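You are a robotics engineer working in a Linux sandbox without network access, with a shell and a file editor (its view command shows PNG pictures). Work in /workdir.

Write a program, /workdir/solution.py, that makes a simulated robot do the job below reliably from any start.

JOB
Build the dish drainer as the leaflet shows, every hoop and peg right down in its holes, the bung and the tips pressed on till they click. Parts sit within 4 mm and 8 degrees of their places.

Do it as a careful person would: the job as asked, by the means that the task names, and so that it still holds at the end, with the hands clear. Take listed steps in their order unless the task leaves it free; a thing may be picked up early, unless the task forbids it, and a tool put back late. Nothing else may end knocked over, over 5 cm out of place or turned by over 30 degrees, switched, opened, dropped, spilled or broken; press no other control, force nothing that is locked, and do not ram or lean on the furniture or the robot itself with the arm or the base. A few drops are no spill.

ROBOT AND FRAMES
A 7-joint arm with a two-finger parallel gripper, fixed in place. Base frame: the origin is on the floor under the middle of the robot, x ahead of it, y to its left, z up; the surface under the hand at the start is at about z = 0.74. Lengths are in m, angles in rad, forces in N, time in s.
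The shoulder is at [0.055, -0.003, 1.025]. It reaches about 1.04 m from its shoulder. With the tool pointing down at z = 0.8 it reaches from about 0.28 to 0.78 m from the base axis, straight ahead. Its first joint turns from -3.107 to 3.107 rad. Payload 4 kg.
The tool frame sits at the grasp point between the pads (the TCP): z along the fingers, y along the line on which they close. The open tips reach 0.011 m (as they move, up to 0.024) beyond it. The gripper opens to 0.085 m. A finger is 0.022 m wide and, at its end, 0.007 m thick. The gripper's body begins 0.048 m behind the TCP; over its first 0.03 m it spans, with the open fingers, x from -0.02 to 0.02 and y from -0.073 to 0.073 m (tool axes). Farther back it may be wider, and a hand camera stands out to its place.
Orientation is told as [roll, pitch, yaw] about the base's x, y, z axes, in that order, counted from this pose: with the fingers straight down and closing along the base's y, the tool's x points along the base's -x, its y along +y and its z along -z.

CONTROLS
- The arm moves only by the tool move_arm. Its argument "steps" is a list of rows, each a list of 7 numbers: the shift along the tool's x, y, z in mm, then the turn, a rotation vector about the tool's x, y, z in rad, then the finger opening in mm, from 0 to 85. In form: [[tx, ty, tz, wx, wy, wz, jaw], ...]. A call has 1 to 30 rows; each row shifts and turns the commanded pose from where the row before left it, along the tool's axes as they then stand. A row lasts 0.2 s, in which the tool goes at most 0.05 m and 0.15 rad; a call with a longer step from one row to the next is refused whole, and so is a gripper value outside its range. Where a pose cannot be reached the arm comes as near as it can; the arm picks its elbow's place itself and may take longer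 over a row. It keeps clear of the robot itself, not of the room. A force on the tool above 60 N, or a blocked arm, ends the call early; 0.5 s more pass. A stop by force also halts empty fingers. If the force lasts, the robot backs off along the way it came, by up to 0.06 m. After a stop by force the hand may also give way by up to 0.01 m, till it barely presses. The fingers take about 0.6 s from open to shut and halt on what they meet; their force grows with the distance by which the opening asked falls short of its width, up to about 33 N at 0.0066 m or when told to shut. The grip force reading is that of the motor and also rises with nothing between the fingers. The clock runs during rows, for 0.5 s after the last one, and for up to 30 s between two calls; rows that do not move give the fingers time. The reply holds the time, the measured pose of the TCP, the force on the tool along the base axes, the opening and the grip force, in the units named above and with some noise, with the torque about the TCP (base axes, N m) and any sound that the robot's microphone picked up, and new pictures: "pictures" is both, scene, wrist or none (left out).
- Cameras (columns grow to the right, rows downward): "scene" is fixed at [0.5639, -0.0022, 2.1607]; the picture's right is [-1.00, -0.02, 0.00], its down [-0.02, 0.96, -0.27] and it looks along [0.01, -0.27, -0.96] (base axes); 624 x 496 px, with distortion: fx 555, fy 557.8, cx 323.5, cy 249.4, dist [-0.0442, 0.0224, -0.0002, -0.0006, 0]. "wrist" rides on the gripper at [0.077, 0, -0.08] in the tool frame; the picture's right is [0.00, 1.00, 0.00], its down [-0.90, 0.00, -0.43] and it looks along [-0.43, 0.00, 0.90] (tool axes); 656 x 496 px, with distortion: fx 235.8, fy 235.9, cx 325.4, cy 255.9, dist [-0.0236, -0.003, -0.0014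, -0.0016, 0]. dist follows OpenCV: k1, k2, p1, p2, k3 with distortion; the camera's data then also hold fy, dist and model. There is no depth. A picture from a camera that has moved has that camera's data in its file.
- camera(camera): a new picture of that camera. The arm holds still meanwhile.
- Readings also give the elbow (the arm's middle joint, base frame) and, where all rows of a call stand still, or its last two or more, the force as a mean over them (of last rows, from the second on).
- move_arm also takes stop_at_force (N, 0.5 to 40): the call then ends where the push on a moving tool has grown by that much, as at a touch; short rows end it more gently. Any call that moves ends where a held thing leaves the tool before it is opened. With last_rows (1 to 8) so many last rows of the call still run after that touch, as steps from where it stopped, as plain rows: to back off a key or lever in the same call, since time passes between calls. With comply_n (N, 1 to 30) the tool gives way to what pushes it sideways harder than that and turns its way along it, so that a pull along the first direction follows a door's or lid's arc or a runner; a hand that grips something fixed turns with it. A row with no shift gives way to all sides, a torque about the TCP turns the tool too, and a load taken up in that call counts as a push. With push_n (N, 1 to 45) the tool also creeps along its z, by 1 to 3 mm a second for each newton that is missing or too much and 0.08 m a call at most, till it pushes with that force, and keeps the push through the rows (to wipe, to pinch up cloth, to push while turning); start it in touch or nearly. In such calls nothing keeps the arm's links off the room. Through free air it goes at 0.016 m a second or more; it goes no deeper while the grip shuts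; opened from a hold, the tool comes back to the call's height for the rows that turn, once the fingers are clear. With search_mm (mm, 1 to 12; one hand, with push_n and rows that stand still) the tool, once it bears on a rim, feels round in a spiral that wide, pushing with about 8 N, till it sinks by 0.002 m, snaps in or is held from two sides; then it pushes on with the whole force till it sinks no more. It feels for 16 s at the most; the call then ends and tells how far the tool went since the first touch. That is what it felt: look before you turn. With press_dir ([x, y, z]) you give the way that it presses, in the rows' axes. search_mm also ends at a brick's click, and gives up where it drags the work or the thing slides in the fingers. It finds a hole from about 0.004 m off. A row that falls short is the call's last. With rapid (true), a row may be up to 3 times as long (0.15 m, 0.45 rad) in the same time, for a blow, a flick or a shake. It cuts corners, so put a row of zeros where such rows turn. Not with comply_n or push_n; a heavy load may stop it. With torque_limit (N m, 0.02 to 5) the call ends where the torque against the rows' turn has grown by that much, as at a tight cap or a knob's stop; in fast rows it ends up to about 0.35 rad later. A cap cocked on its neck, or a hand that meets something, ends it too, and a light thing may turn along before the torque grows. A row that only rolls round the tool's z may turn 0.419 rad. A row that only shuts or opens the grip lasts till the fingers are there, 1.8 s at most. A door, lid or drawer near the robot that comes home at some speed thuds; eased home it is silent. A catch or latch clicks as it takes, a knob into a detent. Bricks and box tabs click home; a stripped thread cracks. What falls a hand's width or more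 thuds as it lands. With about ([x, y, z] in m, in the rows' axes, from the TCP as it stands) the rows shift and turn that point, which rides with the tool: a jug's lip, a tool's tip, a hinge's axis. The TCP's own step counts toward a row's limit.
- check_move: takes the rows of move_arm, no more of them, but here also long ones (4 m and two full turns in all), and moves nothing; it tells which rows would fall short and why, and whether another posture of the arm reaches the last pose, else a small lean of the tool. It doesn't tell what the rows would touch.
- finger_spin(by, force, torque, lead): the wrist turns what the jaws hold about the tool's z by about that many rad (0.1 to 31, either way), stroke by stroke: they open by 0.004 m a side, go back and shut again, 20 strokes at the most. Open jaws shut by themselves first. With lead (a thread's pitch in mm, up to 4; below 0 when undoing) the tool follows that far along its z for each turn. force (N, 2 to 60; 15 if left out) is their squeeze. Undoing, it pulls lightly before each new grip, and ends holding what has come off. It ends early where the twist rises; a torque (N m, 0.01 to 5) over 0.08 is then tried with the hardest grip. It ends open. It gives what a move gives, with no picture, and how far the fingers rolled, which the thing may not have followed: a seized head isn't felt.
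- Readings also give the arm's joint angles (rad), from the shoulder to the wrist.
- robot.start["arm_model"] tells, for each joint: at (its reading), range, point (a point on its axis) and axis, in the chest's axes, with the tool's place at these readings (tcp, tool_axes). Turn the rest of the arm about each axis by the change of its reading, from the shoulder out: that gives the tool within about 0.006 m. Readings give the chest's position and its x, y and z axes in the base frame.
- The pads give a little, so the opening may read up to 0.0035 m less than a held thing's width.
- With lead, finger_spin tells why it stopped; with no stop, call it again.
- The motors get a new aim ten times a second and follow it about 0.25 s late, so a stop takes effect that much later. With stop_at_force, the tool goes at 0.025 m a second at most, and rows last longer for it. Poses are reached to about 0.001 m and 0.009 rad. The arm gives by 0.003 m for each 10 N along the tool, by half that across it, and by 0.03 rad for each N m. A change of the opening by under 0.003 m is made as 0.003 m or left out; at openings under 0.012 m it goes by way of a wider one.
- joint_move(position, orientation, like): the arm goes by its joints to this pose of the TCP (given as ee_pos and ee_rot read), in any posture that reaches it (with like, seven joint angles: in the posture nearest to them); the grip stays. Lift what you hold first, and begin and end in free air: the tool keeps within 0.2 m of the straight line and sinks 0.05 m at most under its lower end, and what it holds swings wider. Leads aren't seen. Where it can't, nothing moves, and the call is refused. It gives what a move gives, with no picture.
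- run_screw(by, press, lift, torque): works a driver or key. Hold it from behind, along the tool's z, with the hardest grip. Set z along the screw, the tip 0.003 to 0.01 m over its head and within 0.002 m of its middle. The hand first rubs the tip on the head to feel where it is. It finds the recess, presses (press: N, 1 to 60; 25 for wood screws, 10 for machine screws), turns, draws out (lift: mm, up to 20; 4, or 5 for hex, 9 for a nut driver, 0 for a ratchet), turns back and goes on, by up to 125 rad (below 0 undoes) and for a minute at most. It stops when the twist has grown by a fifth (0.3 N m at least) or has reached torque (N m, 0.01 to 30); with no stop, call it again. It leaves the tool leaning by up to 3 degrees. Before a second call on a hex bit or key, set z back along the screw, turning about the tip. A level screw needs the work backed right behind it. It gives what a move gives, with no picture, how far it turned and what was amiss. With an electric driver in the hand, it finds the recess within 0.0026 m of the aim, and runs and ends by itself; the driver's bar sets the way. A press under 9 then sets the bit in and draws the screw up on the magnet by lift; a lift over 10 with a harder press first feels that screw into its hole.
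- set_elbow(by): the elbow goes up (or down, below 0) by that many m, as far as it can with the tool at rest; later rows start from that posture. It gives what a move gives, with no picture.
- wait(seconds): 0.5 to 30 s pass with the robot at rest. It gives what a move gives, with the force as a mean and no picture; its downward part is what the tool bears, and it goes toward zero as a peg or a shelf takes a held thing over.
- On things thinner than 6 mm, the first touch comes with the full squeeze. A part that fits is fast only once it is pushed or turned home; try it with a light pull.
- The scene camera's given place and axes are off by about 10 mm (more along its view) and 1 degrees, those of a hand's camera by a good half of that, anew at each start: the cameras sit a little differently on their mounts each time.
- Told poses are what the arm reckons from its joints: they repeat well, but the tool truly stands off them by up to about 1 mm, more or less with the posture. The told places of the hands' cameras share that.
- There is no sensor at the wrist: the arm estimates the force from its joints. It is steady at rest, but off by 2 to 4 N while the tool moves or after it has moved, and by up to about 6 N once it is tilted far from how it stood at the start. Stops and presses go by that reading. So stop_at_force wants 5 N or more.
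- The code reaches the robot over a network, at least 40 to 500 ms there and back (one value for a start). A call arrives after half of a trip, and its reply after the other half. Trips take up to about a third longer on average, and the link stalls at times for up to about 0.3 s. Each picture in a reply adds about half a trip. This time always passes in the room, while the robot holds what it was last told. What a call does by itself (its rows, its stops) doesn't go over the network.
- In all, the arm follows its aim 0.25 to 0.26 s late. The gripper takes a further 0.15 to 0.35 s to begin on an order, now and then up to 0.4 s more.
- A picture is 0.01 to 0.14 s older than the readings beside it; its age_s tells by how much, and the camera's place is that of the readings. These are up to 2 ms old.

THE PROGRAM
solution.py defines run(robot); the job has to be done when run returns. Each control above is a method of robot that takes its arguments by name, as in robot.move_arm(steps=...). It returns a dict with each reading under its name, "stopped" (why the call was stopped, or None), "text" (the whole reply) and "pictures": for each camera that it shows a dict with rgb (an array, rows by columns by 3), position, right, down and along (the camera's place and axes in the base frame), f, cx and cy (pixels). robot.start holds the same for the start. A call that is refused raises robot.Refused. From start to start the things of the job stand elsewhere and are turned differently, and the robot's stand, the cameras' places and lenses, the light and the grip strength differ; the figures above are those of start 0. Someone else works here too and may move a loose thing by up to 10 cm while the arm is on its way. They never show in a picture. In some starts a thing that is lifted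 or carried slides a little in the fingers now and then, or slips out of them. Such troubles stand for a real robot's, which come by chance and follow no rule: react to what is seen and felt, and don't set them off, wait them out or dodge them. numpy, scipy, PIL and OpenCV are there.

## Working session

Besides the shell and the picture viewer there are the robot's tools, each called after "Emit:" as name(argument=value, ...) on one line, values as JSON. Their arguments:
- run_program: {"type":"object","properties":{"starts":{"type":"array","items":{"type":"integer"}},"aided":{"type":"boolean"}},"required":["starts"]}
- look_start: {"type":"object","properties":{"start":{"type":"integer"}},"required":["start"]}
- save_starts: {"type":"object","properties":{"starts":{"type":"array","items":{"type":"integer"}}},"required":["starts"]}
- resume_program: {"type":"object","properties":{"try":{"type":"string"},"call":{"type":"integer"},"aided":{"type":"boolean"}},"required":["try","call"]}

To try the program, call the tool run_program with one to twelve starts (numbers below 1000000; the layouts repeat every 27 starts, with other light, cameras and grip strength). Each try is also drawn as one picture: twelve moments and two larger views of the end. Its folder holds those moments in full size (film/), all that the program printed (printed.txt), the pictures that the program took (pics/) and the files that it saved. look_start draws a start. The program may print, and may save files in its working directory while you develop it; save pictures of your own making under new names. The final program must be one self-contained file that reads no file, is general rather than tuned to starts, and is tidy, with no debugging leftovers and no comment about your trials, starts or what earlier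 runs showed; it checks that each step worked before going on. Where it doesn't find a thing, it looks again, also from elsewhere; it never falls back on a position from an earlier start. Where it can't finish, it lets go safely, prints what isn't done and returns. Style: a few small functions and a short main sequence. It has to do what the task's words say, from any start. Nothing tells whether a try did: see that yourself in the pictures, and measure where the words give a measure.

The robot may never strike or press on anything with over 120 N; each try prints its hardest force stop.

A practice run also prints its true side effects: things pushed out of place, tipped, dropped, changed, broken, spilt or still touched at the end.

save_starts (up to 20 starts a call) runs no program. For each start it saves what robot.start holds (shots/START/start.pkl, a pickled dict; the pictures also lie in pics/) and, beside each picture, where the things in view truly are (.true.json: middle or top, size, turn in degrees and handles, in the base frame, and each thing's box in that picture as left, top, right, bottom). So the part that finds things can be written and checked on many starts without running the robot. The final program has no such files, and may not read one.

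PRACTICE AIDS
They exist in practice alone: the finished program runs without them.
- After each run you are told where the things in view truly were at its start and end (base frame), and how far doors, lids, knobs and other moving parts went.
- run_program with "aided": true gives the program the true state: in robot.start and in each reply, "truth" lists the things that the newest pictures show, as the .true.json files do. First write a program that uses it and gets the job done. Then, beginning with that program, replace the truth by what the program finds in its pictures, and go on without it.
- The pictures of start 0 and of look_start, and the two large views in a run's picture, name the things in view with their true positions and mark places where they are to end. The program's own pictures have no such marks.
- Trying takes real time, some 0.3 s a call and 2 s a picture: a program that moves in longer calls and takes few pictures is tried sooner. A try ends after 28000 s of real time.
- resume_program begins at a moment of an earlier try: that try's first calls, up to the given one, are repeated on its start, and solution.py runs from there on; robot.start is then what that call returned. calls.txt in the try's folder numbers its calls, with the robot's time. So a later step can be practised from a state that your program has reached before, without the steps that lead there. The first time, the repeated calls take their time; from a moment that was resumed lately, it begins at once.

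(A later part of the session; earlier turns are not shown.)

View /workdir/tmp/a.png

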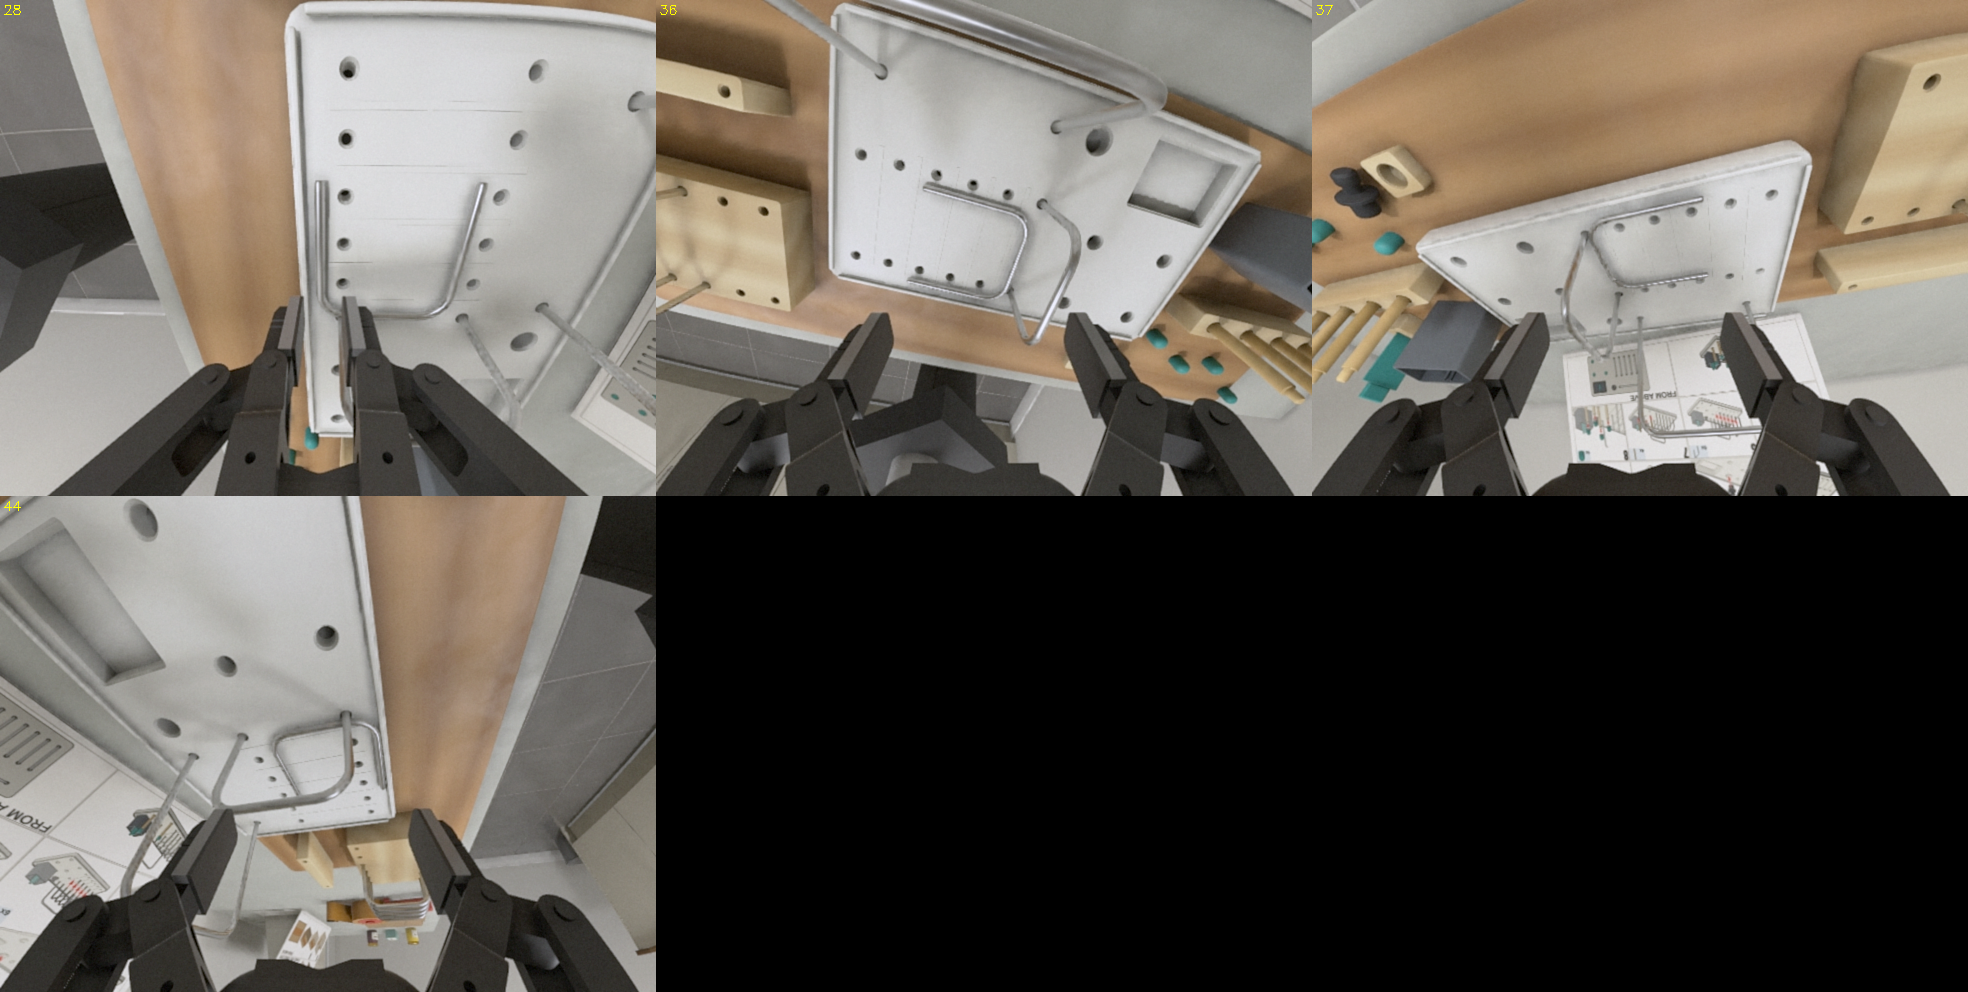

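```bash
cd /workdir; wc -l src/*.py; cat src/build.py; cat src/p1_geometry.py src/p2_kit.py
```

```text
    6 src/build.py
   73 src/dev_base.py
   31 src/dev_drop.py
   27 src/dev_exp.py
   36 src/dev_run.py
   10 src/dev_survey.py
   91 src/p1_geometry.py
  180 src/p2_kit.py
  129 src/p3_camera.py
  187 src/p4_fit.py
  128 src/p5_hand.py
  126 src/p6_plan.py
  185 src/p7_bench.py
  389 src/p8_handle.py
   22 src/p9_run.py
 1620 total
import sys,glob,re
code=''.join(open(f).read() for f in sorted(glob.glob('/workdir/src/p[0-9]*.py')))
if __name__=='__main__':
    extra=''.join(open('/workdir/src/'+f).read() for f in sys.argv[1:])
    if not extra: code=re.sub(r'(?m)^ +log\(.*\n','',code)
    open('/workdir/solution.py','w').write(code.rstrip('\n')+'\n'+('\n\n'+extra if extra else ''))
"""Builds the dish drainer. Lengths are in mm; a pose is a 4 x 4 matrix in the base frame."""
import contextlib
import copy
import itertools

import cv2
import numpy as np
from scipy import ndimage
from scipy.optimize import least_squares
from scipy.spatial.transform import Rotation

inv, norm, rad = np.linalg.inv, np.linalg.norm, np.radians


class Trouble(Exception):
    """A step did not work out."""


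# ---------------------------------------------------------------- geometry

def pose(place=(0, 0, 0), rotvec=(0, 0, 0)):
    matrix = np.eye(4)
    matrix[:3, :3] = cv2.Rodrigues(np.array(rotvec, float))[0]
    matrix[:3, 3] = place
    return matrix


def shift(x=0, y=0, z=0):
    return pose((x, y, z))


def turn(x=0, y=0, z=0):
    """A rotation vector in degrees, as a pose."""
    return pose(rotvec=rad([x, y, z]))


def apply(matrix, points):
    return np.asarray(points, float) @ matrix[:3, :3].T + matrix[:3, 3]


def rotvec(matrix):
    return Rotation.from_matrix(matrix[:3, :3]).as_rotvec()


def lean(matrix):
    """The angle of a pose's z axis from the upright, in degrees."""
    return np.degrees(np.arccos(np.clip(matrix[2, 2], -1, 1)))


def lying(matrix):
    return 45 < lean(matrix) < 165


def between(a, b, spacing):
    return np.linspace(a, b, int(norm(np.subtract(b, a)) / spacing) + 2)


def lathe(*profile):
    """Surface points of a convex solid of revolution, from its (radius, height) profile."""
    rings = np.vstack([between(a, b, 4) for a, b in zip(profile, profile[1:])])
    angles = np.linspace(0, 2 * np.pi, 20, endpoint=False)
    return np.array([(r * np.cos(a), r * np.sin(a), z) for r, z in rings for a in angles])


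def rod(a, b, radius):
    along = np.subtract(b, a)
    slope = pose(a, (0, np.arctan2(along[0], along[2]), 0))
    return apply(slope, lathe((radius, 0), (radius, norm(along))))


def block(low, high, spacing=6):
    """Surface points of a box."""
    grid = np.stack(np.meshgrid(*[between(a, b, spacing) for a, b in zip(low, high)]), -1)
    return grid[(np.isclose(grid, low) | np.isclose(grid, high)).any(-1)]


def corners(boxes):
    """All the corners of some (low, high) boxes."""
    return boxes[:, list(itertools.product((0, 1), repeat=3)), range(3)].reshape(-1, 3)


def box_gap(boxes, points):
    """How far the points keep outside the boxes; negative where one is inside."""
    if not len(points):
        return np.inf
    gaps = np.full((len(boxes), len(points)), -np.inf)
    for axis in range(3):
        along = points[:, axis]
        gaps = np.maximum(gaps, np.maximum(boxes[:, 0, axis, None] - along, along - boxes[:, 1, axis, None]))
    return gaps.min()


# ---------------------------------------------------------------- the kit
# The tray's frame: origin in the middle of its top, x along it to the right, y away from the robot.

TRAY_HEIGHT = 774
BOARD, TABLE = -24, -34
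HOLES = np.array([(30, 72, 22), (-135, 72, 10), (-5, 72, 10)]
                 + [(-145 + 30 * i, y, 10) for y in (15, -75) for i in range(6)]
                 + [(x, y, 16) for y in (-5, -75) for x in (65, 140)], float)  # x, y, diameter
FIXTURES = np.array([
    [(-900, -265, -80), (570, 500, TABLE)], [(-400, -228, -80), (400, 124, BOARD)],
    [(-170, -105, -80), (170, 105, 0)],  # tray, then its four rims
    [(-170, -105, -80), (170, -100, 4)], [(-170, 100, -80), (170, 105, 4)],
    [(-170, -105, -80), (-165, 105, 4)], [(165, -105, -80), (170, 105, 4)],
    [(-369, 24, -80), (-211, 48, 21)], [(-388, -146, -80), (-196, -32, 17)],  # hoop racks
    [(203, -69, -80), (381, -39, 16)], [(333, 13, -80), (359, 79, 4)],  # peg and divider racks
    [(115, -175, -80), (145, -145, -8)],  # bung holder
    [(660, -600, -80), (900, 500, 900)],  # wall
], float)
LEAFLET = shift(0, 115, TABLE) @ turn(x=-30), np.array([[(-330, 0, 0), (270, 1, 300)]])  # its frame and box
TOOL_DOWN = turn(y=180)
CAMERA_PLACE = (77, 0, -80)  # in the tool's frame


def finger_reach(opening):
    """How far the fingertips stand beyond the TCP."""
    return 11 + 0.93 * (np.sqrt(57.2 ** 2 - (opening / 2 - 4.9) ** 2) - 43.1)


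def hand_boxes(opening):
    """The hand as boxes in the tool's frame: the fingers tightly, the rest with a margin."""
    half, tip = opening / 2, finger_reach(opening)
    finger = [(11, half, half + 7.5, tip - 38, tip), (11, half, half + 14.5, tip - 45, tip - 7),
              (20, half, half + 35, tip - 62, tip - 39), (20, half / 2, min(half + 50, 77), tip - 82, tip - 62)]
    boxes = [[(-x, y0, z0), (x, y1, z1)] for x, y0, y1, z0, z1 in finger]
    boxes += [[(-x, -y1, z0), (x, -y0, z1)] for x, y0, y1, z0, z1 in finger]
    boxes += [[(-22, -30, -90), (22, 30, -46)], [(-22, -75, -95), (22, 75, -56)], [(-40, -42, -110), (40, 42, -62)],
              [(-66, -26, -126), (-30, 26, -76)], [(-50, -50, -340), (50, 50, -98)],
              [(40, -20, -128), (109, 20, -66)], [(40, -50, -175), (90, 50, -120)]]
    return np.array(boxes, float)


class Grip:
    """A way to hold a part at `point`, which then lies `side` off the pads' middle and `depth` in from the tips."""

    def __init__(self, point, width, attitude, side, depth):
        self.width, self.spot = width, (side, 0, finger_reach(width) - depth)
        self.tool = shift(*point) @ attitude @ TOOL_DOWN @ inv(shift(*self.spot))  # in the part's frame
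        self.cost = max(0, 8 - min(depth, 11 - abs(side))) / 2 + abs(side) / 20 + abs(point[0]) / 20
        self.grazes = depth < 3  # the fingertips go down to the ground


def grips(point, width, pitches, spots, rolls=(0,), spins=(0,)):
    return [Grip(point, width, turn(z=spin) @ turn(x=roll) @ turn(y=pitch), *spot)
            for spin, pitch, roll, spot in itertools.product(spins, pitches, rolls, spots)]


class Kind:
    """A kind of part: convex pieces in a frame with the origin at its foot and z up as it is fitted.

    It slides `entry` into its seat, is surely in its hole from `caught` on, and goes the last `snap` with a click.
    It looks alike at all its `spins`. A slender one, standing in holes, may lean by `play` degrees about its x and y.
    `paint` tests for its colour; `contrast`, if there is one to rely on, is how the colour changes at its edge.
    """

    def __init__(self, name, pieces, looks, holds, entry, rests, caught=6, snap=0, spins=(0, 180), play=None):
        self.name, self.pieces, (self.paint, self.contrast) = name, pieces, looks
        self.entry, self.caught, self.snap, self.play = entry, caught, snap, play
        self.spins = [turn(z=spin) for spin in spins]
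        self.points = np.vstack(pieces)
        self.boxes = np.array([(piece.min(0), piece.max(0)) for piece in pieces])
        self.middle = np.array([0, 0, self.points[:, 2].max() / 2])
        self.grips = [g for g in holds if box_gap(hand_boxes(g.width + 3), apply(inv(g.tool), self.points)) > 0.9]
        self.pushers = grips(2 * self.middle, 0, range(-20, 21, 5), [(0, 0)])
        self.rests = [self.resting(rest) for rest in rests]

    def resting(self, attitude):
        """The pose with this attitude on the plane z = 0, with the middle over the origin."""
        centred = attitude @ shift(*-self.middle)
        return shift(z=-apply(centred, self.points)[:, 2].min()) @ centred

    def headings(self, rest, step):
        """The turns about the upright that make a difference to a resting pose."""
        return range(0, 1 if len(self.spins) > 2 and not lying(rest) else 360, step)


def hoop(name, span, height):
    bend = [(span - 20 + 20 * np.cos(a), 0, height - 23 + 20 * np.sin(a)) for a in rad([0, 30, 60, 90])]
    side = [(span, 0, 0)] + bend
    path = side + [(-x, y, z) for x, y, z in side[::-1]]
    holds = grips((0, 0, height - 3), 6, range(-30, 31, 15), DEEP, rolls=range(-40, 41, 10))
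    holds += grips((0, 0, height - 3), 6, [0], ENDS, rolls=range(-90, 91, 15))
    for share in (0.62, 0.35):
        leg, spins = (span, 0, share * height), (75, 90, 105, 255, 270, 285)
        holds += grips(leg, 6, STEEP + [-110, 110, -125, 125], CORNERS, spins=spins) + grips(leg, 6, (90, -90), ENDS, spins=spins)
    return Kind(name, [rod(a, b, 3) for a, b in zip(path, path[1:])], CHROME, holds, entry=17, rests=[turn(x=90)],
                play=(1.5, 0.3))


def thin(planes, size):
    """How far each pixel of a picture stands out from the usual colour round it."""
    rgb = np.dstack(planes)
    usual = cv2.medianBlur(np.clip(rgb * 180, 0, 255).astype(np.uint8), size) / 180
    return np.clip(norm(np.log((rgb + 0.1) / (usual + 0.1)), axis=-1) / 0.12 - 0.5, 0, 1)


def chrome(red, green, blue):
    return thin((red, green, blue), 25) * np.clip(3 - 10 * (red - blue) / (red + 0.05), 0, 1)


def beech(red, green, blue):
    warm = np.clip(10 * (red - blue) / (red + 0.05) - 2, 0, 1)
    return thin((red, green, blue), 41) * warm * np.clip((green / (red + 0.01) - 0.72) / 0.05, 0, 1)


def teal(red, green, blue):
    return np.clip((green - red) / (green + 0.08) / 0.2 - 0.5, 0, 1)


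def dark(red, green, blue):
    dim = np.clip((0.42 - green + 3 * np.maximum(blue - red, 0)) / 0.12, 0, 1)
    return dim * np.clip((blue + 0.03) / (red + 0.03) / 0.15 - 4.6, 0, 1) * (1 - teal(red, green, blue))


CHROME, BEECH, TEAL, DARK = (chrome, None), (beech, None), (teal, (-1, 1, 0)), (dark, (-1, -0.2, 0.2))
ROUND, SLANTS = range(0, 360, 15), list(range(-30, 31, 10))
STEEP, ACROSS, INVERTED = ([sign * pitch for pitch in pitches for sign in (1, -1)]
                           for pitches in ((35, 45, 55), (75, 90, 105), (125, 135, 145, 165, 180)))
DEEP, ENDS = [(0, 12)], [(0, 1.5), (0, 4), (0, 7)]
CORNERS = [(side * (11 - depth), depth) for depth in (1, 2.5, 6) for side in (-1, 1)]
SHALLOW = [(side * (11 - depth), depth) for depth in (3, 4, 5, 7) for side in (-1, 0, 1)] + [(0, 10)]

TALL_HOOP, PLATE_HOOP = hoop('tall hoop', 65, 144), hoop('plate hoop', 45, 99)
PEG = Kind('peg', [lathe((5, 0), (6, 1), (6, 108)), lathe((4, 108), (4, 119), (3, 120))], BEECH,
           grips((0, 0, 98), 12, SLANTS, DEEP)
           + [grip for height in (85, 60, 30) for grip in grips((0, 0, height), 12, STEEP + ACROSS, CORNERS + ENDS)],
           entry=17, rests=[turn(x=90)], spins=ROUND, play=(1, 1))
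DIVIDER = Kind('divider', [block((-1.5, -23, 0), (1.5, 23, 88)), block((-4, -14, 88), (4, 14, 106))], TEAL,
               [grip for height, depth in ((99, 10), (99, 7), (99, 4), (103, 3))
                for grip in grips((0, 0, height), 8, range(-40, 41, 5), [(0, depth)], spins=[90])]
               + [grip for height, width in ((98, 28), (65, 46), (30, 46))
                  for grip in grips((0, 0, height), width, SLANTS + STEEP + ACROSS, CORNERS + ENDS)],
               entry=86, caught=10, rests=[turn(y=88.4)], play=(0.3, 3))
CUP = Kind('cup', [np.vstack([lathe((3, 0), (3, 90))[::2] + (x, y, 0) for x in (-34, 34) for y in (-23, 23)]
                             + [block((-34, -26, 0), (34, 26, 90), 9), block((-37, -23, 0), (37, 23, 90), 9)])], DARK,
           [grip for height, depth in ((76, 12), (83, 7)) for width, spin in ((54, 0), (76, 90))
            for grip in grips((0, 0, height), width, SLANTS + STEEP, [(0, depth)], spins=[spin])],
           entry=17, caught=10, rests=[turn()])
BUNG = Kind('bung', [lathe((8, 0), (8.9, 1), (8.9, 16)), lathe((13.6, 16), (14, 17.5), (13.6, 19.2)),
                     lathe((6, 19), (6, 28)), lathe((6, 27), (7.9, 31), (7.9, 37), (6, 39.3))], DARK,
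            grips((0, 0, 33), 16, SLANTS + STEEP + ACROSS, SHALLOW) + grips((0, 0, 6), 18, ACROSS, SHALLOW)
            + grips((0, 0, 18), 28, ACROSS, [(0, 7)]) + grips((0, 0, 19.5), 39, [0], SHALLOW, rolls=(90, -90)),
            entry=18, caught=10, snap=6, rests=[turn(), turn(y=90), turn(y=72), turn(y=108)], spins=ROUND)
TIP = Kind('tip', [lathe((8.8, 0), (8.8, 13), (8.2, 16), (6.5, 18.5), (4, 20.2), (1, 20.8))], TEAL,
           grips((0, 0, 8), 18, [-15, 15] + SLANTS + STEEP + ACROSS + INVERTED, SHALLOW)
           + grips((0, 0, 10.4), 21, [0], SHALLOW, rolls=(90, -90)),
           entry=10, caught=7.5, snap=5, rests=[turn(), turn(y=90), turn(y=135), turn(y=180)], spins=ROUND)


class Part:
    """One part. It belongs at `seat` on the part `base`, or else on the tray, and is packed at `rack`."""

    def __init__(self, kind, seat, rack=None, base=None):
        self.kind, self.seat, self.rack, self.base = kind, seat, rack, base
        self.pose, self.done, self.set_downs, self.failed_grips = None, False, [], []

    def points(self):
        return apply(self.pose, self.kind.points)


def leaflet_steps():
    """The parts in the leaflet's order; among equals, so that none is carried over another."""
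    cup = Part(CUP, shift(115, 62, -17))
    hoops = [Part(PLATE_HOOP, shift(5 - 30 * i, -30, -17) @ turn(z=90), shift(-212 - 32 * i, -90, -20) @ turn(z=90))
             for i in range(6)]
    pegs = [Part(PEG, shift(x, y, -17), shift(223 + 46 * i, -54, -20))
            for i, (x, y) in enumerate([(65, -5), (65, -75), (140, -5), (140, -75)])]
    return [Part(BUNG, shift(30, 72, -18)), cup, Part(DIVIDER, shift(z=4), shift(345, 46, -20), cup),
            Part(TALL_HOOP, shift(-70, 72, -17), shift(-290, 35, -20)), *hoops, *pegs,
            *[Part(TIP, shift(z=110), base=peg) for peg in pegs]]
```

```bash
cd /workdir; cat src/p8_handle.py src/p9_run.py
```

```text
# ---------------------------------------------------------------- handling

FREE_SPOTS = [(x, -170, BOARD) for x in range(-180, 400, 60)] + [(-70, -30, 0), (20, -40, 0), (-60, 0, 0), (90, -35, 0)]
EDGE_SPOTS = [(x, -198, BOARD) for x in range(-180, 400, 70)]
DROP = 2
# How a part may sit in the hand: its move since the grip, the spread and reaches of the fit, and the doubt.
HOLDS = [(shift(), (0.5, 0.3, 0.3, 1, 1, 0.5), (4, 3, 2, 2), 0),
         (shift(), (2, 0.3, 3, 1, 1, 0.5), (12, 8, 5, 3, 2, 2), 0.12),
         (shift(), (2, 0.3, 3, 2, 6, 0.5), (12, 8, 5, 3, 2, 2), 0.22)]
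SLIDES = [(shift(x, 0, z) @ turn(x=roll), (2, 0.3, 3, 1, 1.5, 0.5), (5, 3, 2, 2))
          for x, z, roll in itertools.product((-5, 0, 5), (-6, 0, 6), (-1.5, 0, 1.5))]
AIMS = sorted(((3 * a + 1.5 * b, 2.6 * b) for a in range(-2, 3) for b in range(-2, 3) if abs(a + b) <= 2), key=norm)


def steady(tray, points):
    """Whether a part does not tip, should it jut out over an edge."""
    borne = ground(tray, points) >= ground(tray, points.mean(0))
    hull = cv2.convexHull(points[borne, :2].astype(np.float32))
    return borne.all() or cv2.pointPolygonTest(hull, points.mean(0)[:2], True) > 8


def resting_places(room, tray, part):
    """Poses, not used before, in which the part could be let go just over a free spot."""
    kind, spots = part.kind, FREE_SPOTS + EDGE_SPOTS * bool(part.kind.play)
    places = [tray @ shift(*spot) @ turn(z=spin) @ shift(z=DROP) @ rest
              for spot in spots for rest in kind.rests[:2] for spin in kind.headings(rest, 30)]
    return [place for place in places if box_gap(kind.boxes, (inv(place) @ room.points).T) > MARGIN
            and room.gap(place, kind.boxes) > 1 and steady(tray, apply(place, kind.points))
            and not any(np.allclose(place, used) for used in part.set_downs)]


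def plan(bench, part):
    """The first carry of the shortest way to the seat: (grip, its start, its goal, whether that is the seat), or None."""
    room, kind = bench.room(part), part.kind
    here, seat = Station(room, kind, part.pose), Station(room, kind, bench.seat_of(part))
    for grip in part.failed_grips:
        here.rated[grip] = (here.rate(grip)[0] - 2, *here.rate(grip)[1:])
    goals, stages = [seat], [Station(room, kind, place) for place in resting_places(room, bench.tray, part)]
    while goals:
        _, grip, goal = here.best_carry(goals)
        if grip:
            return grip, here, goal, goal is seat
        if all(here.rate(other)[0] <= UNFIT for other in kind.grips):
            break
        for stage in stages:
            stage.onward = Station(room, kind, shift(z=-DROP - 0.5) @ stage.likes[0]).best_carry(goals)[0]
        goals = sorted((stage for stage in stages if stage.onward > UNFIT / 2), key=lambda stage: -stage.onward)[:12]
        stages = [stage for stage in stages if stage not in goals]
    return None


def stroke(room, part, heading, far):
    """The first and last pose of a clear push with the shut fingertips that moves the part that far, or None."""
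    points, boxes, size = part.points(), hand_boxes(0), 2 * part.kind.middle[2] + 20
    frame = shift(*points.mean(0)[:2], points[:, 2].min()) @ turn(z=heading)
    heights = np.minimum(np.ptp(points[:, 2]) * np.array([0.3, 0.6]), (12, 20))
    for roll, height, pitch, spin in itertools.product((0, -25, 25), heights, (0, -20, 20, 35), (0, 90, 180, 270)):
        attitude = turn(roll, pitch) @ turn(z=spin) @ TOOL_DOWN @ shift(z=-finger_reach(0))
        height -= apply(attitude, corners(boxes[[0, 4]]))[:, 2].min()
        line = [frame @ shift(x, 0, height) @ attitude for x in np.arange(-size, size + far, 4)]
        first = next((i for i, tool in enumerate(line) if box_gap(boxes, apply(inv(tool), points)) < 6), 0)
        way = line[first:first + far // 4 + 2]
        if (first and box_gap(boxes[[0, 4]], apply(inv(way[0]), points)) < 7
                and all(room.access(tool, 0, STAND_OFF) > 0.5 for tool in way[::2])):
            return way[0], way[-1]
    return None


def plan_push(bench, part):
    """The push after which the part offers the most grips: (the hand's first and last pose, the part's new pose)."""
    room, kind, to_tray = bench.room(part), part.kind, inv(bench.tray)

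    def grip_count(placed):
        station = Station(room, kind, placed)
        return sum(station.rate(grip)[0] > UNFIT for grip in kind.grips[::2])

    def gap(placed):
        """How free the part lies, both from other things and from the table's edge."""
        return min(room.gap(shift(z=4) @ placed, kind.boxes), (to_tray @ placed)[1, 3] + 200, 3)

    best, most = None, grip_count(part.pose)
    for heading, far in itertools.product(np.degrees(rotvec(bench.tray)[2]) + np.arange(0, 360, 22.5), (20, 48)):
        way = [shift(*apply(turn(z=heading), (x, 0, 0))) @ part.pose for x in between(0, far, 4)]
        push = min(map(gap, way)) > gap(part.pose) - 2 and stroke(room, part, heading, far)
        count = push and grip_count(way[-1])
        if count and count > most:
            best, most = (*push, way[-1]), count
    if best is None:
        raise Trouble('there is no way to grip it')
    return best


def refit(bench, part, view):
    """Corrects a resting part's pose from one picture; returns whether it is there."""
    kind = part.kind
    play = lean(part.pose) < 10 and kind.play
    pivot = part.pose if play else shift(*apply(part.pose, kind.middle))
    spread = (1.3, 1.3, 0.3, *(play or (0.5, 0.5)), 1)
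    seen, support = fit(kind, part.pose, pivot, spread, [view], bench.solids(part), (6, 4, 2.5, 2, 2))
    part.pose = seen if support > 0.25 else part.pose
    return support > 0.25


def in_place(bench, part, views):
    """Whether the part is seen at its pose, in these views or else from close by."""
    def shown(views):
        pivot = shift(*apply(part.pose, part.kind.middle))
        seen, support = fit(part.kind, part.pose, pivot, (2, 2, 1.5, 2, 2, 2), views, bench.solids(part))
        error = inv(pivot) @ seen @ inv(part.pose) @ pivot
        log('placed', desc(error, np.eye(4)), support)
        return support > 0.35 and norm(error[:3, 3]) < 4 and lean(error) < 8

    return shown(views) or shown(bench.look_closely(part))


def at_seat(bench, part):
    """Whether the part stood in its seat when it was last seen."""
    ends = corners(part.kind.boxes)
    return any(np.abs(apply(part.pose @ spin, ends) - apply(bench.seat_of(part), ends)).max() < 4.5
               for spin in part.kind.spins)


def sight_seat(bench, part, view):
    """The seat as it is seen from the present posture. If the tray has slid, all that stands in it follows."""
    if part.base is not None:
        refit(bench, part.base, view)
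        return bench.seat_of(part)
    tray, seat = bench.slide @ bench.tray, bench.seat_of(part)
    numbers, points = seen_holes(view, tray)
    weights = np.exp(-(norm(points - seat[:3, 3], axis=1) / 80) ** 2)
    error = shift(*weights @ (points - hole_points(tray)[numbers]) / (weights.sum() + 0.2))
    log('seat error', error[:2, 3], len(numbers), round(weights.sum(), 1))
    if norm(error[:3, 3]) > 2.5:
        bench.slide = error @ bench.slide
        for other in bench.parts:
            other.pose = error @ other.pose if other.done else other.pose
    return error @ seat


class Carry:
    """A part on its way, from the grip to the release. Its pose in the tool's frame: `gripped` at first, `held` now."""

    def __init__(self, bench, part, grip):
        self.bench, self.hand, self.part, self.grip = bench, bench.hand, part, grip
        self.gripped, self.held, self.support = None, None, 0

    def take(self, start):
        """Grips the part and lifts it clear."""
        hand, part, grip = self.hand, self.part, self.grip
        _, part.pose, opening = start.rate(grip)
        self.bench.travel(part.pose @ grip.tool @ shift(z=-STAND_OFF), opening=opening)
        if not refit(self.bench, part, hand.look()):
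            raise Trouble('it is no longer there')
        tool = part.pose @ grip.tool
        hand.move(tool @ shift(z=-STAND_OFF))
        if hand.move(tool, 4, stop_at_force=9):
            raise Trouble('the fingers met something')
        if grip.grazes:
            hand.move(hand.aim @ shift(*hand.aim[2, :3] * (-6, 0, -6)), 0.7, stop_at_force=5)
        x, _, z = (inv(hand.pose) @ tool)[:3, 3]
        hand.open_to(0)
        if not self.holds():
            raise Trouble('the fingers missed it')
        self.held = self.gripped = shift(x, 0, z) @ inv(grip.tool)
        if hand.move(shift(z=self.lift()) @ hand.aim, 4, stop_at_force=15):
            raise Trouble('it did not come up')

    def lift(self):
        return 25 if self.part.rack is None else max(50, self.part.kind.entry + 12)

    def holds(self):
        return -5 < self.hand.width - self.grip.width < 3

    def measure(self, views, holds):
        """Finds how the part sits in the hand; returns whether that is as it was gripped."""
        pivot, solids = shift(*self.grip.spot), self.bench.solids(self.part)
        fits = [(*fit(self.part.kind, pivot @ move @ inv(pivot) @ self.gripped, pivot, spread, views, solids,
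                      reaches, True), doubt) for move, spread, reaches, doubt in holds]
        self.held, self.support, doubt = max(fits, key=lambda found: found[1] - found[2])
        log('held', self.held[:3, 3] - self.gripped[:3, 3], np.degrees(rotvec(self.held @ inv(self.gripped))), round(self.support, 2), doubt)
        return doubt == 0 and self.support > 0.35

    def show(self, placed, thorough=False):
        """Carries the part next to that pose and measures it there, from more sides if in doubt; returns a picture."""
        views = []
        for tool in self.poses_round(placed @ inv(self.gripped)):
            self.bench.travel(tool, self.part, self.gripped)
            views.append(self.hand.look())
            if not thorough and len(views) == 1 and self.measure(views, HOLDS):
                return views[0]
        self.measure(views, HOLDS + [(*slide, 0.03 if self.part.kind.play else 0.12) for slide in SLIDES])
        if not self.holds() or self.support < 0.2:
            raise Trouble('it does not sit right in the hand')
        return views[0]

    def poses_round(self, tool):
        """Up to three clear poses near `tool`; in the first, if there is room, the part does not hide its seat."""
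        room, boxes, (x, y) = self.bench.room(self.part), hand_boxes(self.hand.width), tool[:2, 1]

        def gap(other):
            return min(room.gap(other, boxes), room.gap(other @ self.gripped, self.part.kind.boxes))

        def moved(along, side, up):
            return shift(side * x - along * y, side * y + along * x, up) @ tool

        side = max((22, -22), key=lambda side: gap(moved(0, side, 0)) if wrist_joints(moved(0, side, 0)) else UNFIT)
        others = [moved(0, side, 0), moved(16, side / 2, 15), moved(-16, side / 2, 15), moved(0, -side, 0)]
        return [other for other in others if wrist_joints(other) and gap(other) > 5][:2] + [tool]

    def enters(self, goal):
        """Lowers the part as far as it goes without a click; returns whether its hole has caught it."""
        hand, kind = self.hand, self.part.kind
        hand.move(shift(z=kind.snap - 7) @ goal @ inv(self.held), 3, stop_at_force=8)
        log('touch', desc(inv(goal) @ hand.pose @ self.held, np.eye(4)))
        height = (hand.pose @ self.held - goal)[2, 3]
        if height > kind.snap + 2 and (height < kind.caught or not kind.play) and self.holds():
            height = (hand.press(10) @ self.held - goal)[2, 3]
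            log('pressed', [0, 0, round(float(height), 1)], 'lean')
        if not self.holds():
            raise Trouble('it slipped out')
        return height < kind.caught

    def insert(self, goal, aims):
        """Tries the part at these offsets from the goal, lifting it between them; returns whether it is in."""
        hand = self.hand
        for aim in aims:
            hover = shift(*aim, self.part.kind.entry + 12) @ goal @ inv(self.held)
            hand.move(hover, 10)
            if self.enters(shift(*aim) @ goal):
                return True
            hand.move(shift(z=(hover - hand.aim)[2, 3]) @ hand.aim, 4, stop_at_force=15)
        return False

    def put_in(self, goal):
        """Takes the part to its seat and sets it in, looking again and feeling farther round if it does not enter."""
        bench, hand, part, kind = self.bench, self.hand, self.part, self.part.kind
        spin = inv(bench.seat_of(part)) @ goal
        for tries in (1, 7, 19):
            goal = sight_seat(bench, part, self.show(shift(z=kind.entry + 12) @ goal, tries > 1)) @ spin
            if self.insert(goal, AIMS[:tries]):
                if kind is BUNG and lean(self.held) > 145:
                    hand.press(24, inward=0.2)
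                    log('pushed', desc(inv(goal) @ hand.pose @ self.held, np.eye(4)))
                return self.release(shift(z=kind.snap * (not hand.clicked)) @ bench.seat_of(part) @ spin)
        raise Trouble('it does not go in')

    def set_down(self, goal):
        self.show(shift(z=12) @ goal)
        self.hand.move(shift(z=12) @ goal @ inv(self.held), 10)
        self.lower(goal)

    def lower(self, goal):
        self.hand.move(shift(z=3) @ goal @ inv(self.held), 4, stop_at_force=8)
        self.hand.move(shift(z=-6) @ goal @ inv(self.held), 1, stop_at_force=5)
        self.release(self.hand.pose @ self.held)

    def release(self, placed):
        self.part.pose, self.held = placed, None
        if self.hand.jaw == 0:
            self.hand.open_to(max(self.hand.width, self.grip.width) + 8)
        self.hand.move(self.hand.aim @ shift(z=-STAND_OFF), 8, stop_at_force=15)

    def break_off(self):
        """Puts the part back if it is still held, and draws the open hand away."""
        back = self.part.pose
        if self.held is None or self.hand.width < 2:
            return self.release(back)
        with contextlib.suppress(Trouble):
            self.bench.travel(shift(z=self.lift()) @ back @ inv(self.held), self.part, self.held)
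            if self.part.kind.play and self.insert(back, AIMS):
                return self.release(back)
        self.lower(back)


def nudge(bench, part):
    """Pushes a part that cannot be gripped where it lies into the open."""
    hand = bench.hand
    first, last, moved = plan_push(bench, part)
    log('NUDGE', desc(part.pose), '->', desc(moved), 'tool', desc(first @ TOOL_DOWN))
    bench.travel(shift(z=STAND_OFF) @ first, opening=0)
    if not hand.move(first, 4, stop_at_force=9):
        hand.move(last, 2, stop_at_force=8)
        part.pose = moved
    hand.move(shift(z=STAND_OFF) @ hand.aim, 8, stop_at_force=15)


def carry_on(bench, part):
    """Takes the part one move nearer to its seat; returns whether it is in it."""
    planned = plan(bench, part)
    if planned is None:
        nudge(bench, part)
        return False
    grip, start, goal, seats = planned
    carry = Carry(bench, part, grip)
    try:
        carry.take(start)
        part.set_downs.append(goal.likes[0])
        (carry.put_in if seats else carry.set_down)(goal.rate(grip)[1])
    except Trouble:
        part.failed_grips.append(grip)
        carry.break_off()
        raise
    return seats


def click_home(bench, part):
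    """Presses the part down with the shut fingertips until it clicks."""
    hand, seat = bench.hand, Station(bench.room(part), part.kind, part.pose)
    pusher = max(part.kind.pushers, key=lambda grip: seat.rate(grip)[0])
    if seat.rate(pusher)[0] == UNFIT:
        raise Trouble('there is no way to press it')
    tool = seat.rate(pusher)[1] @ pusher.tool
    bench.travel(shift(z=15) @ tool, opening=0)
    hand.move(shift(z=-10) @ tool, 3, stop_at_force=8)
    log('pusher touch', desc(inv(part.pose) @ hand.pose @ inv(tool) @ part.pose, np.eye(4)))
    for force in (27, 38):
        if not hand.clicked:
            hand.press(force, inward=0.2)
            log('pushed', desc(inv(part.pose) @ hand.pose @ inv(tool) @ part.pose, np.eye(4)))
    hand.move(shift(z=15) @ tool, 8)
    part.pose = shift(z=-part.kind.snap * hand.clicked) @ part.pose


def seen_upright(bench, part, views, lead):
    """Measures how a seated hoop leans; returns whether upright fits the views best by `lead`, and how well."""
    seat, solids = bench.seat_of(part), bench.solids(part)
    fits = [fit(part.kind, seat @ turn(x=angle), seat, (1, 0.5, 0.3, 1, 0.3, 0.5), views, solids, (3, 2, 2))
            for angle in (-4, -2, 0, 2, 4)]
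    part.pose, support = max(fits, key=lambda found: found[1])
    log('sway', round(np.degrees(rotvec(inv(seat) @ part.pose))[0], 1), np.round([found[1] for found in fits], 2).tolist())
    return lean(part.pose) < 1 and all(support - other >= lead for placed, other in fits if lean(placed) > 1), support


def stand_upright(bench, part, views):
    """Rights a hoop that leans in its holes, guiding its top between the loose fingers; returns the last views."""
    hand, kind = bench.hand, part.kind
    if kind.paint is not chrome or seen_upright(bench, part, views, 0.15)[0]:
        return views
    for _ in range(8):
        views = bench.look_closely(part)
        upright, support = seen_upright(bench, part, views, 0)
        if upright or support < 0.35:
            break
        leaning = Station(bench.room(part), kind, part.pose)
        grip = max(kind.grips, key=lambda grip: leaning.rate(grip)[0] - grip.cost)
        score, like, opening = leaning.rate(grip)
        if score == UNFIT:
            break
        tool = like @ grip.tool
        way = (bench.seat_of(part) @ inv(part.pose) @ tool - tool)[:3, 3]
        past, centred = (shift(*way * (1 + more / norm(way))) @ tool for more in (2, 0))
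        log('RIGHTING', way, desc(tool @ TOOL_DOWN), opening, grip.spot)
        bench.travel(tool @ shift(z=-STAND_OFF), opening=opening)
        if not hand.move(tool, 4, stop_at_force=9):
            hand.open_to(grip.width + 3)
            hand.follow(glide(hand.aim, past, 0.5) + [past] * 4 + glide(past, centred, 0.5), stop_at_force=9)
            hand.open_to(grip.width + 8)
        hand.move(hand.aim @ shift(z=-STAND_OFF), 4, stop_at_force=15)
    return views


def assemble(bench, part):
    """Gets one part into its seat, finding it anew after each set-down or mishap."""
    hand, mishaps = bench.hand, 0
    hand.clicked = False
    for attempt in range(16):
        try:
            if part.rack is None:
                bench.locate(part)
            elif attempt:
                bench.recover(part)
            if (part.kind.snap or not at_seat(bench, part)) and not carry_on(bench, part):
                continue
            if not in_place(bench, part, stand_upright(bench, part, [hand.look()])):
                raise Trouble('it is not seen in its seat')
            if part.kind is TIP and not hand.clicked:
                click_home(bench, part)
            part.done = not part.kind.snap
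        except Trouble as trouble:
            log('MISHAP', trouble)
            mishaps += 1
            if mishaps > 5:
                raise
        if part.done or (part.kind.snap and hand.clicked):
            part.done = True
            return
    raise Trouble('it does not come to its seat')


def inspect(bench):
    """Looks over the drainer from above, and takes back `done` from parts that are not in their seats."""
    log('=== PART 18 inspect')
    views = bench.look_from(bench.viewpoints(apply(bench.tray, HOLES * (1, 1, 4)), 3, (280, 330), pitches=(-25, -10)))
    for part in bench.parts:
        part.done = in_place(bench, part, stand_upright(bench, part, views))


def run(robot):
    bench = Bench(robot)
    try:
        bench.find_tray()
        bench.survey()
        for part in bench.parts:
            assemble(bench, part)
        inspect(bench)
    except Trouble as trouble:
        print('Stopped:', trouble)
    missing = [part.kind.name for part in bench.parts if not part.done]
    print('Not done: ' + ', '.join(missing) if missing else 'The drainer is built.')
```

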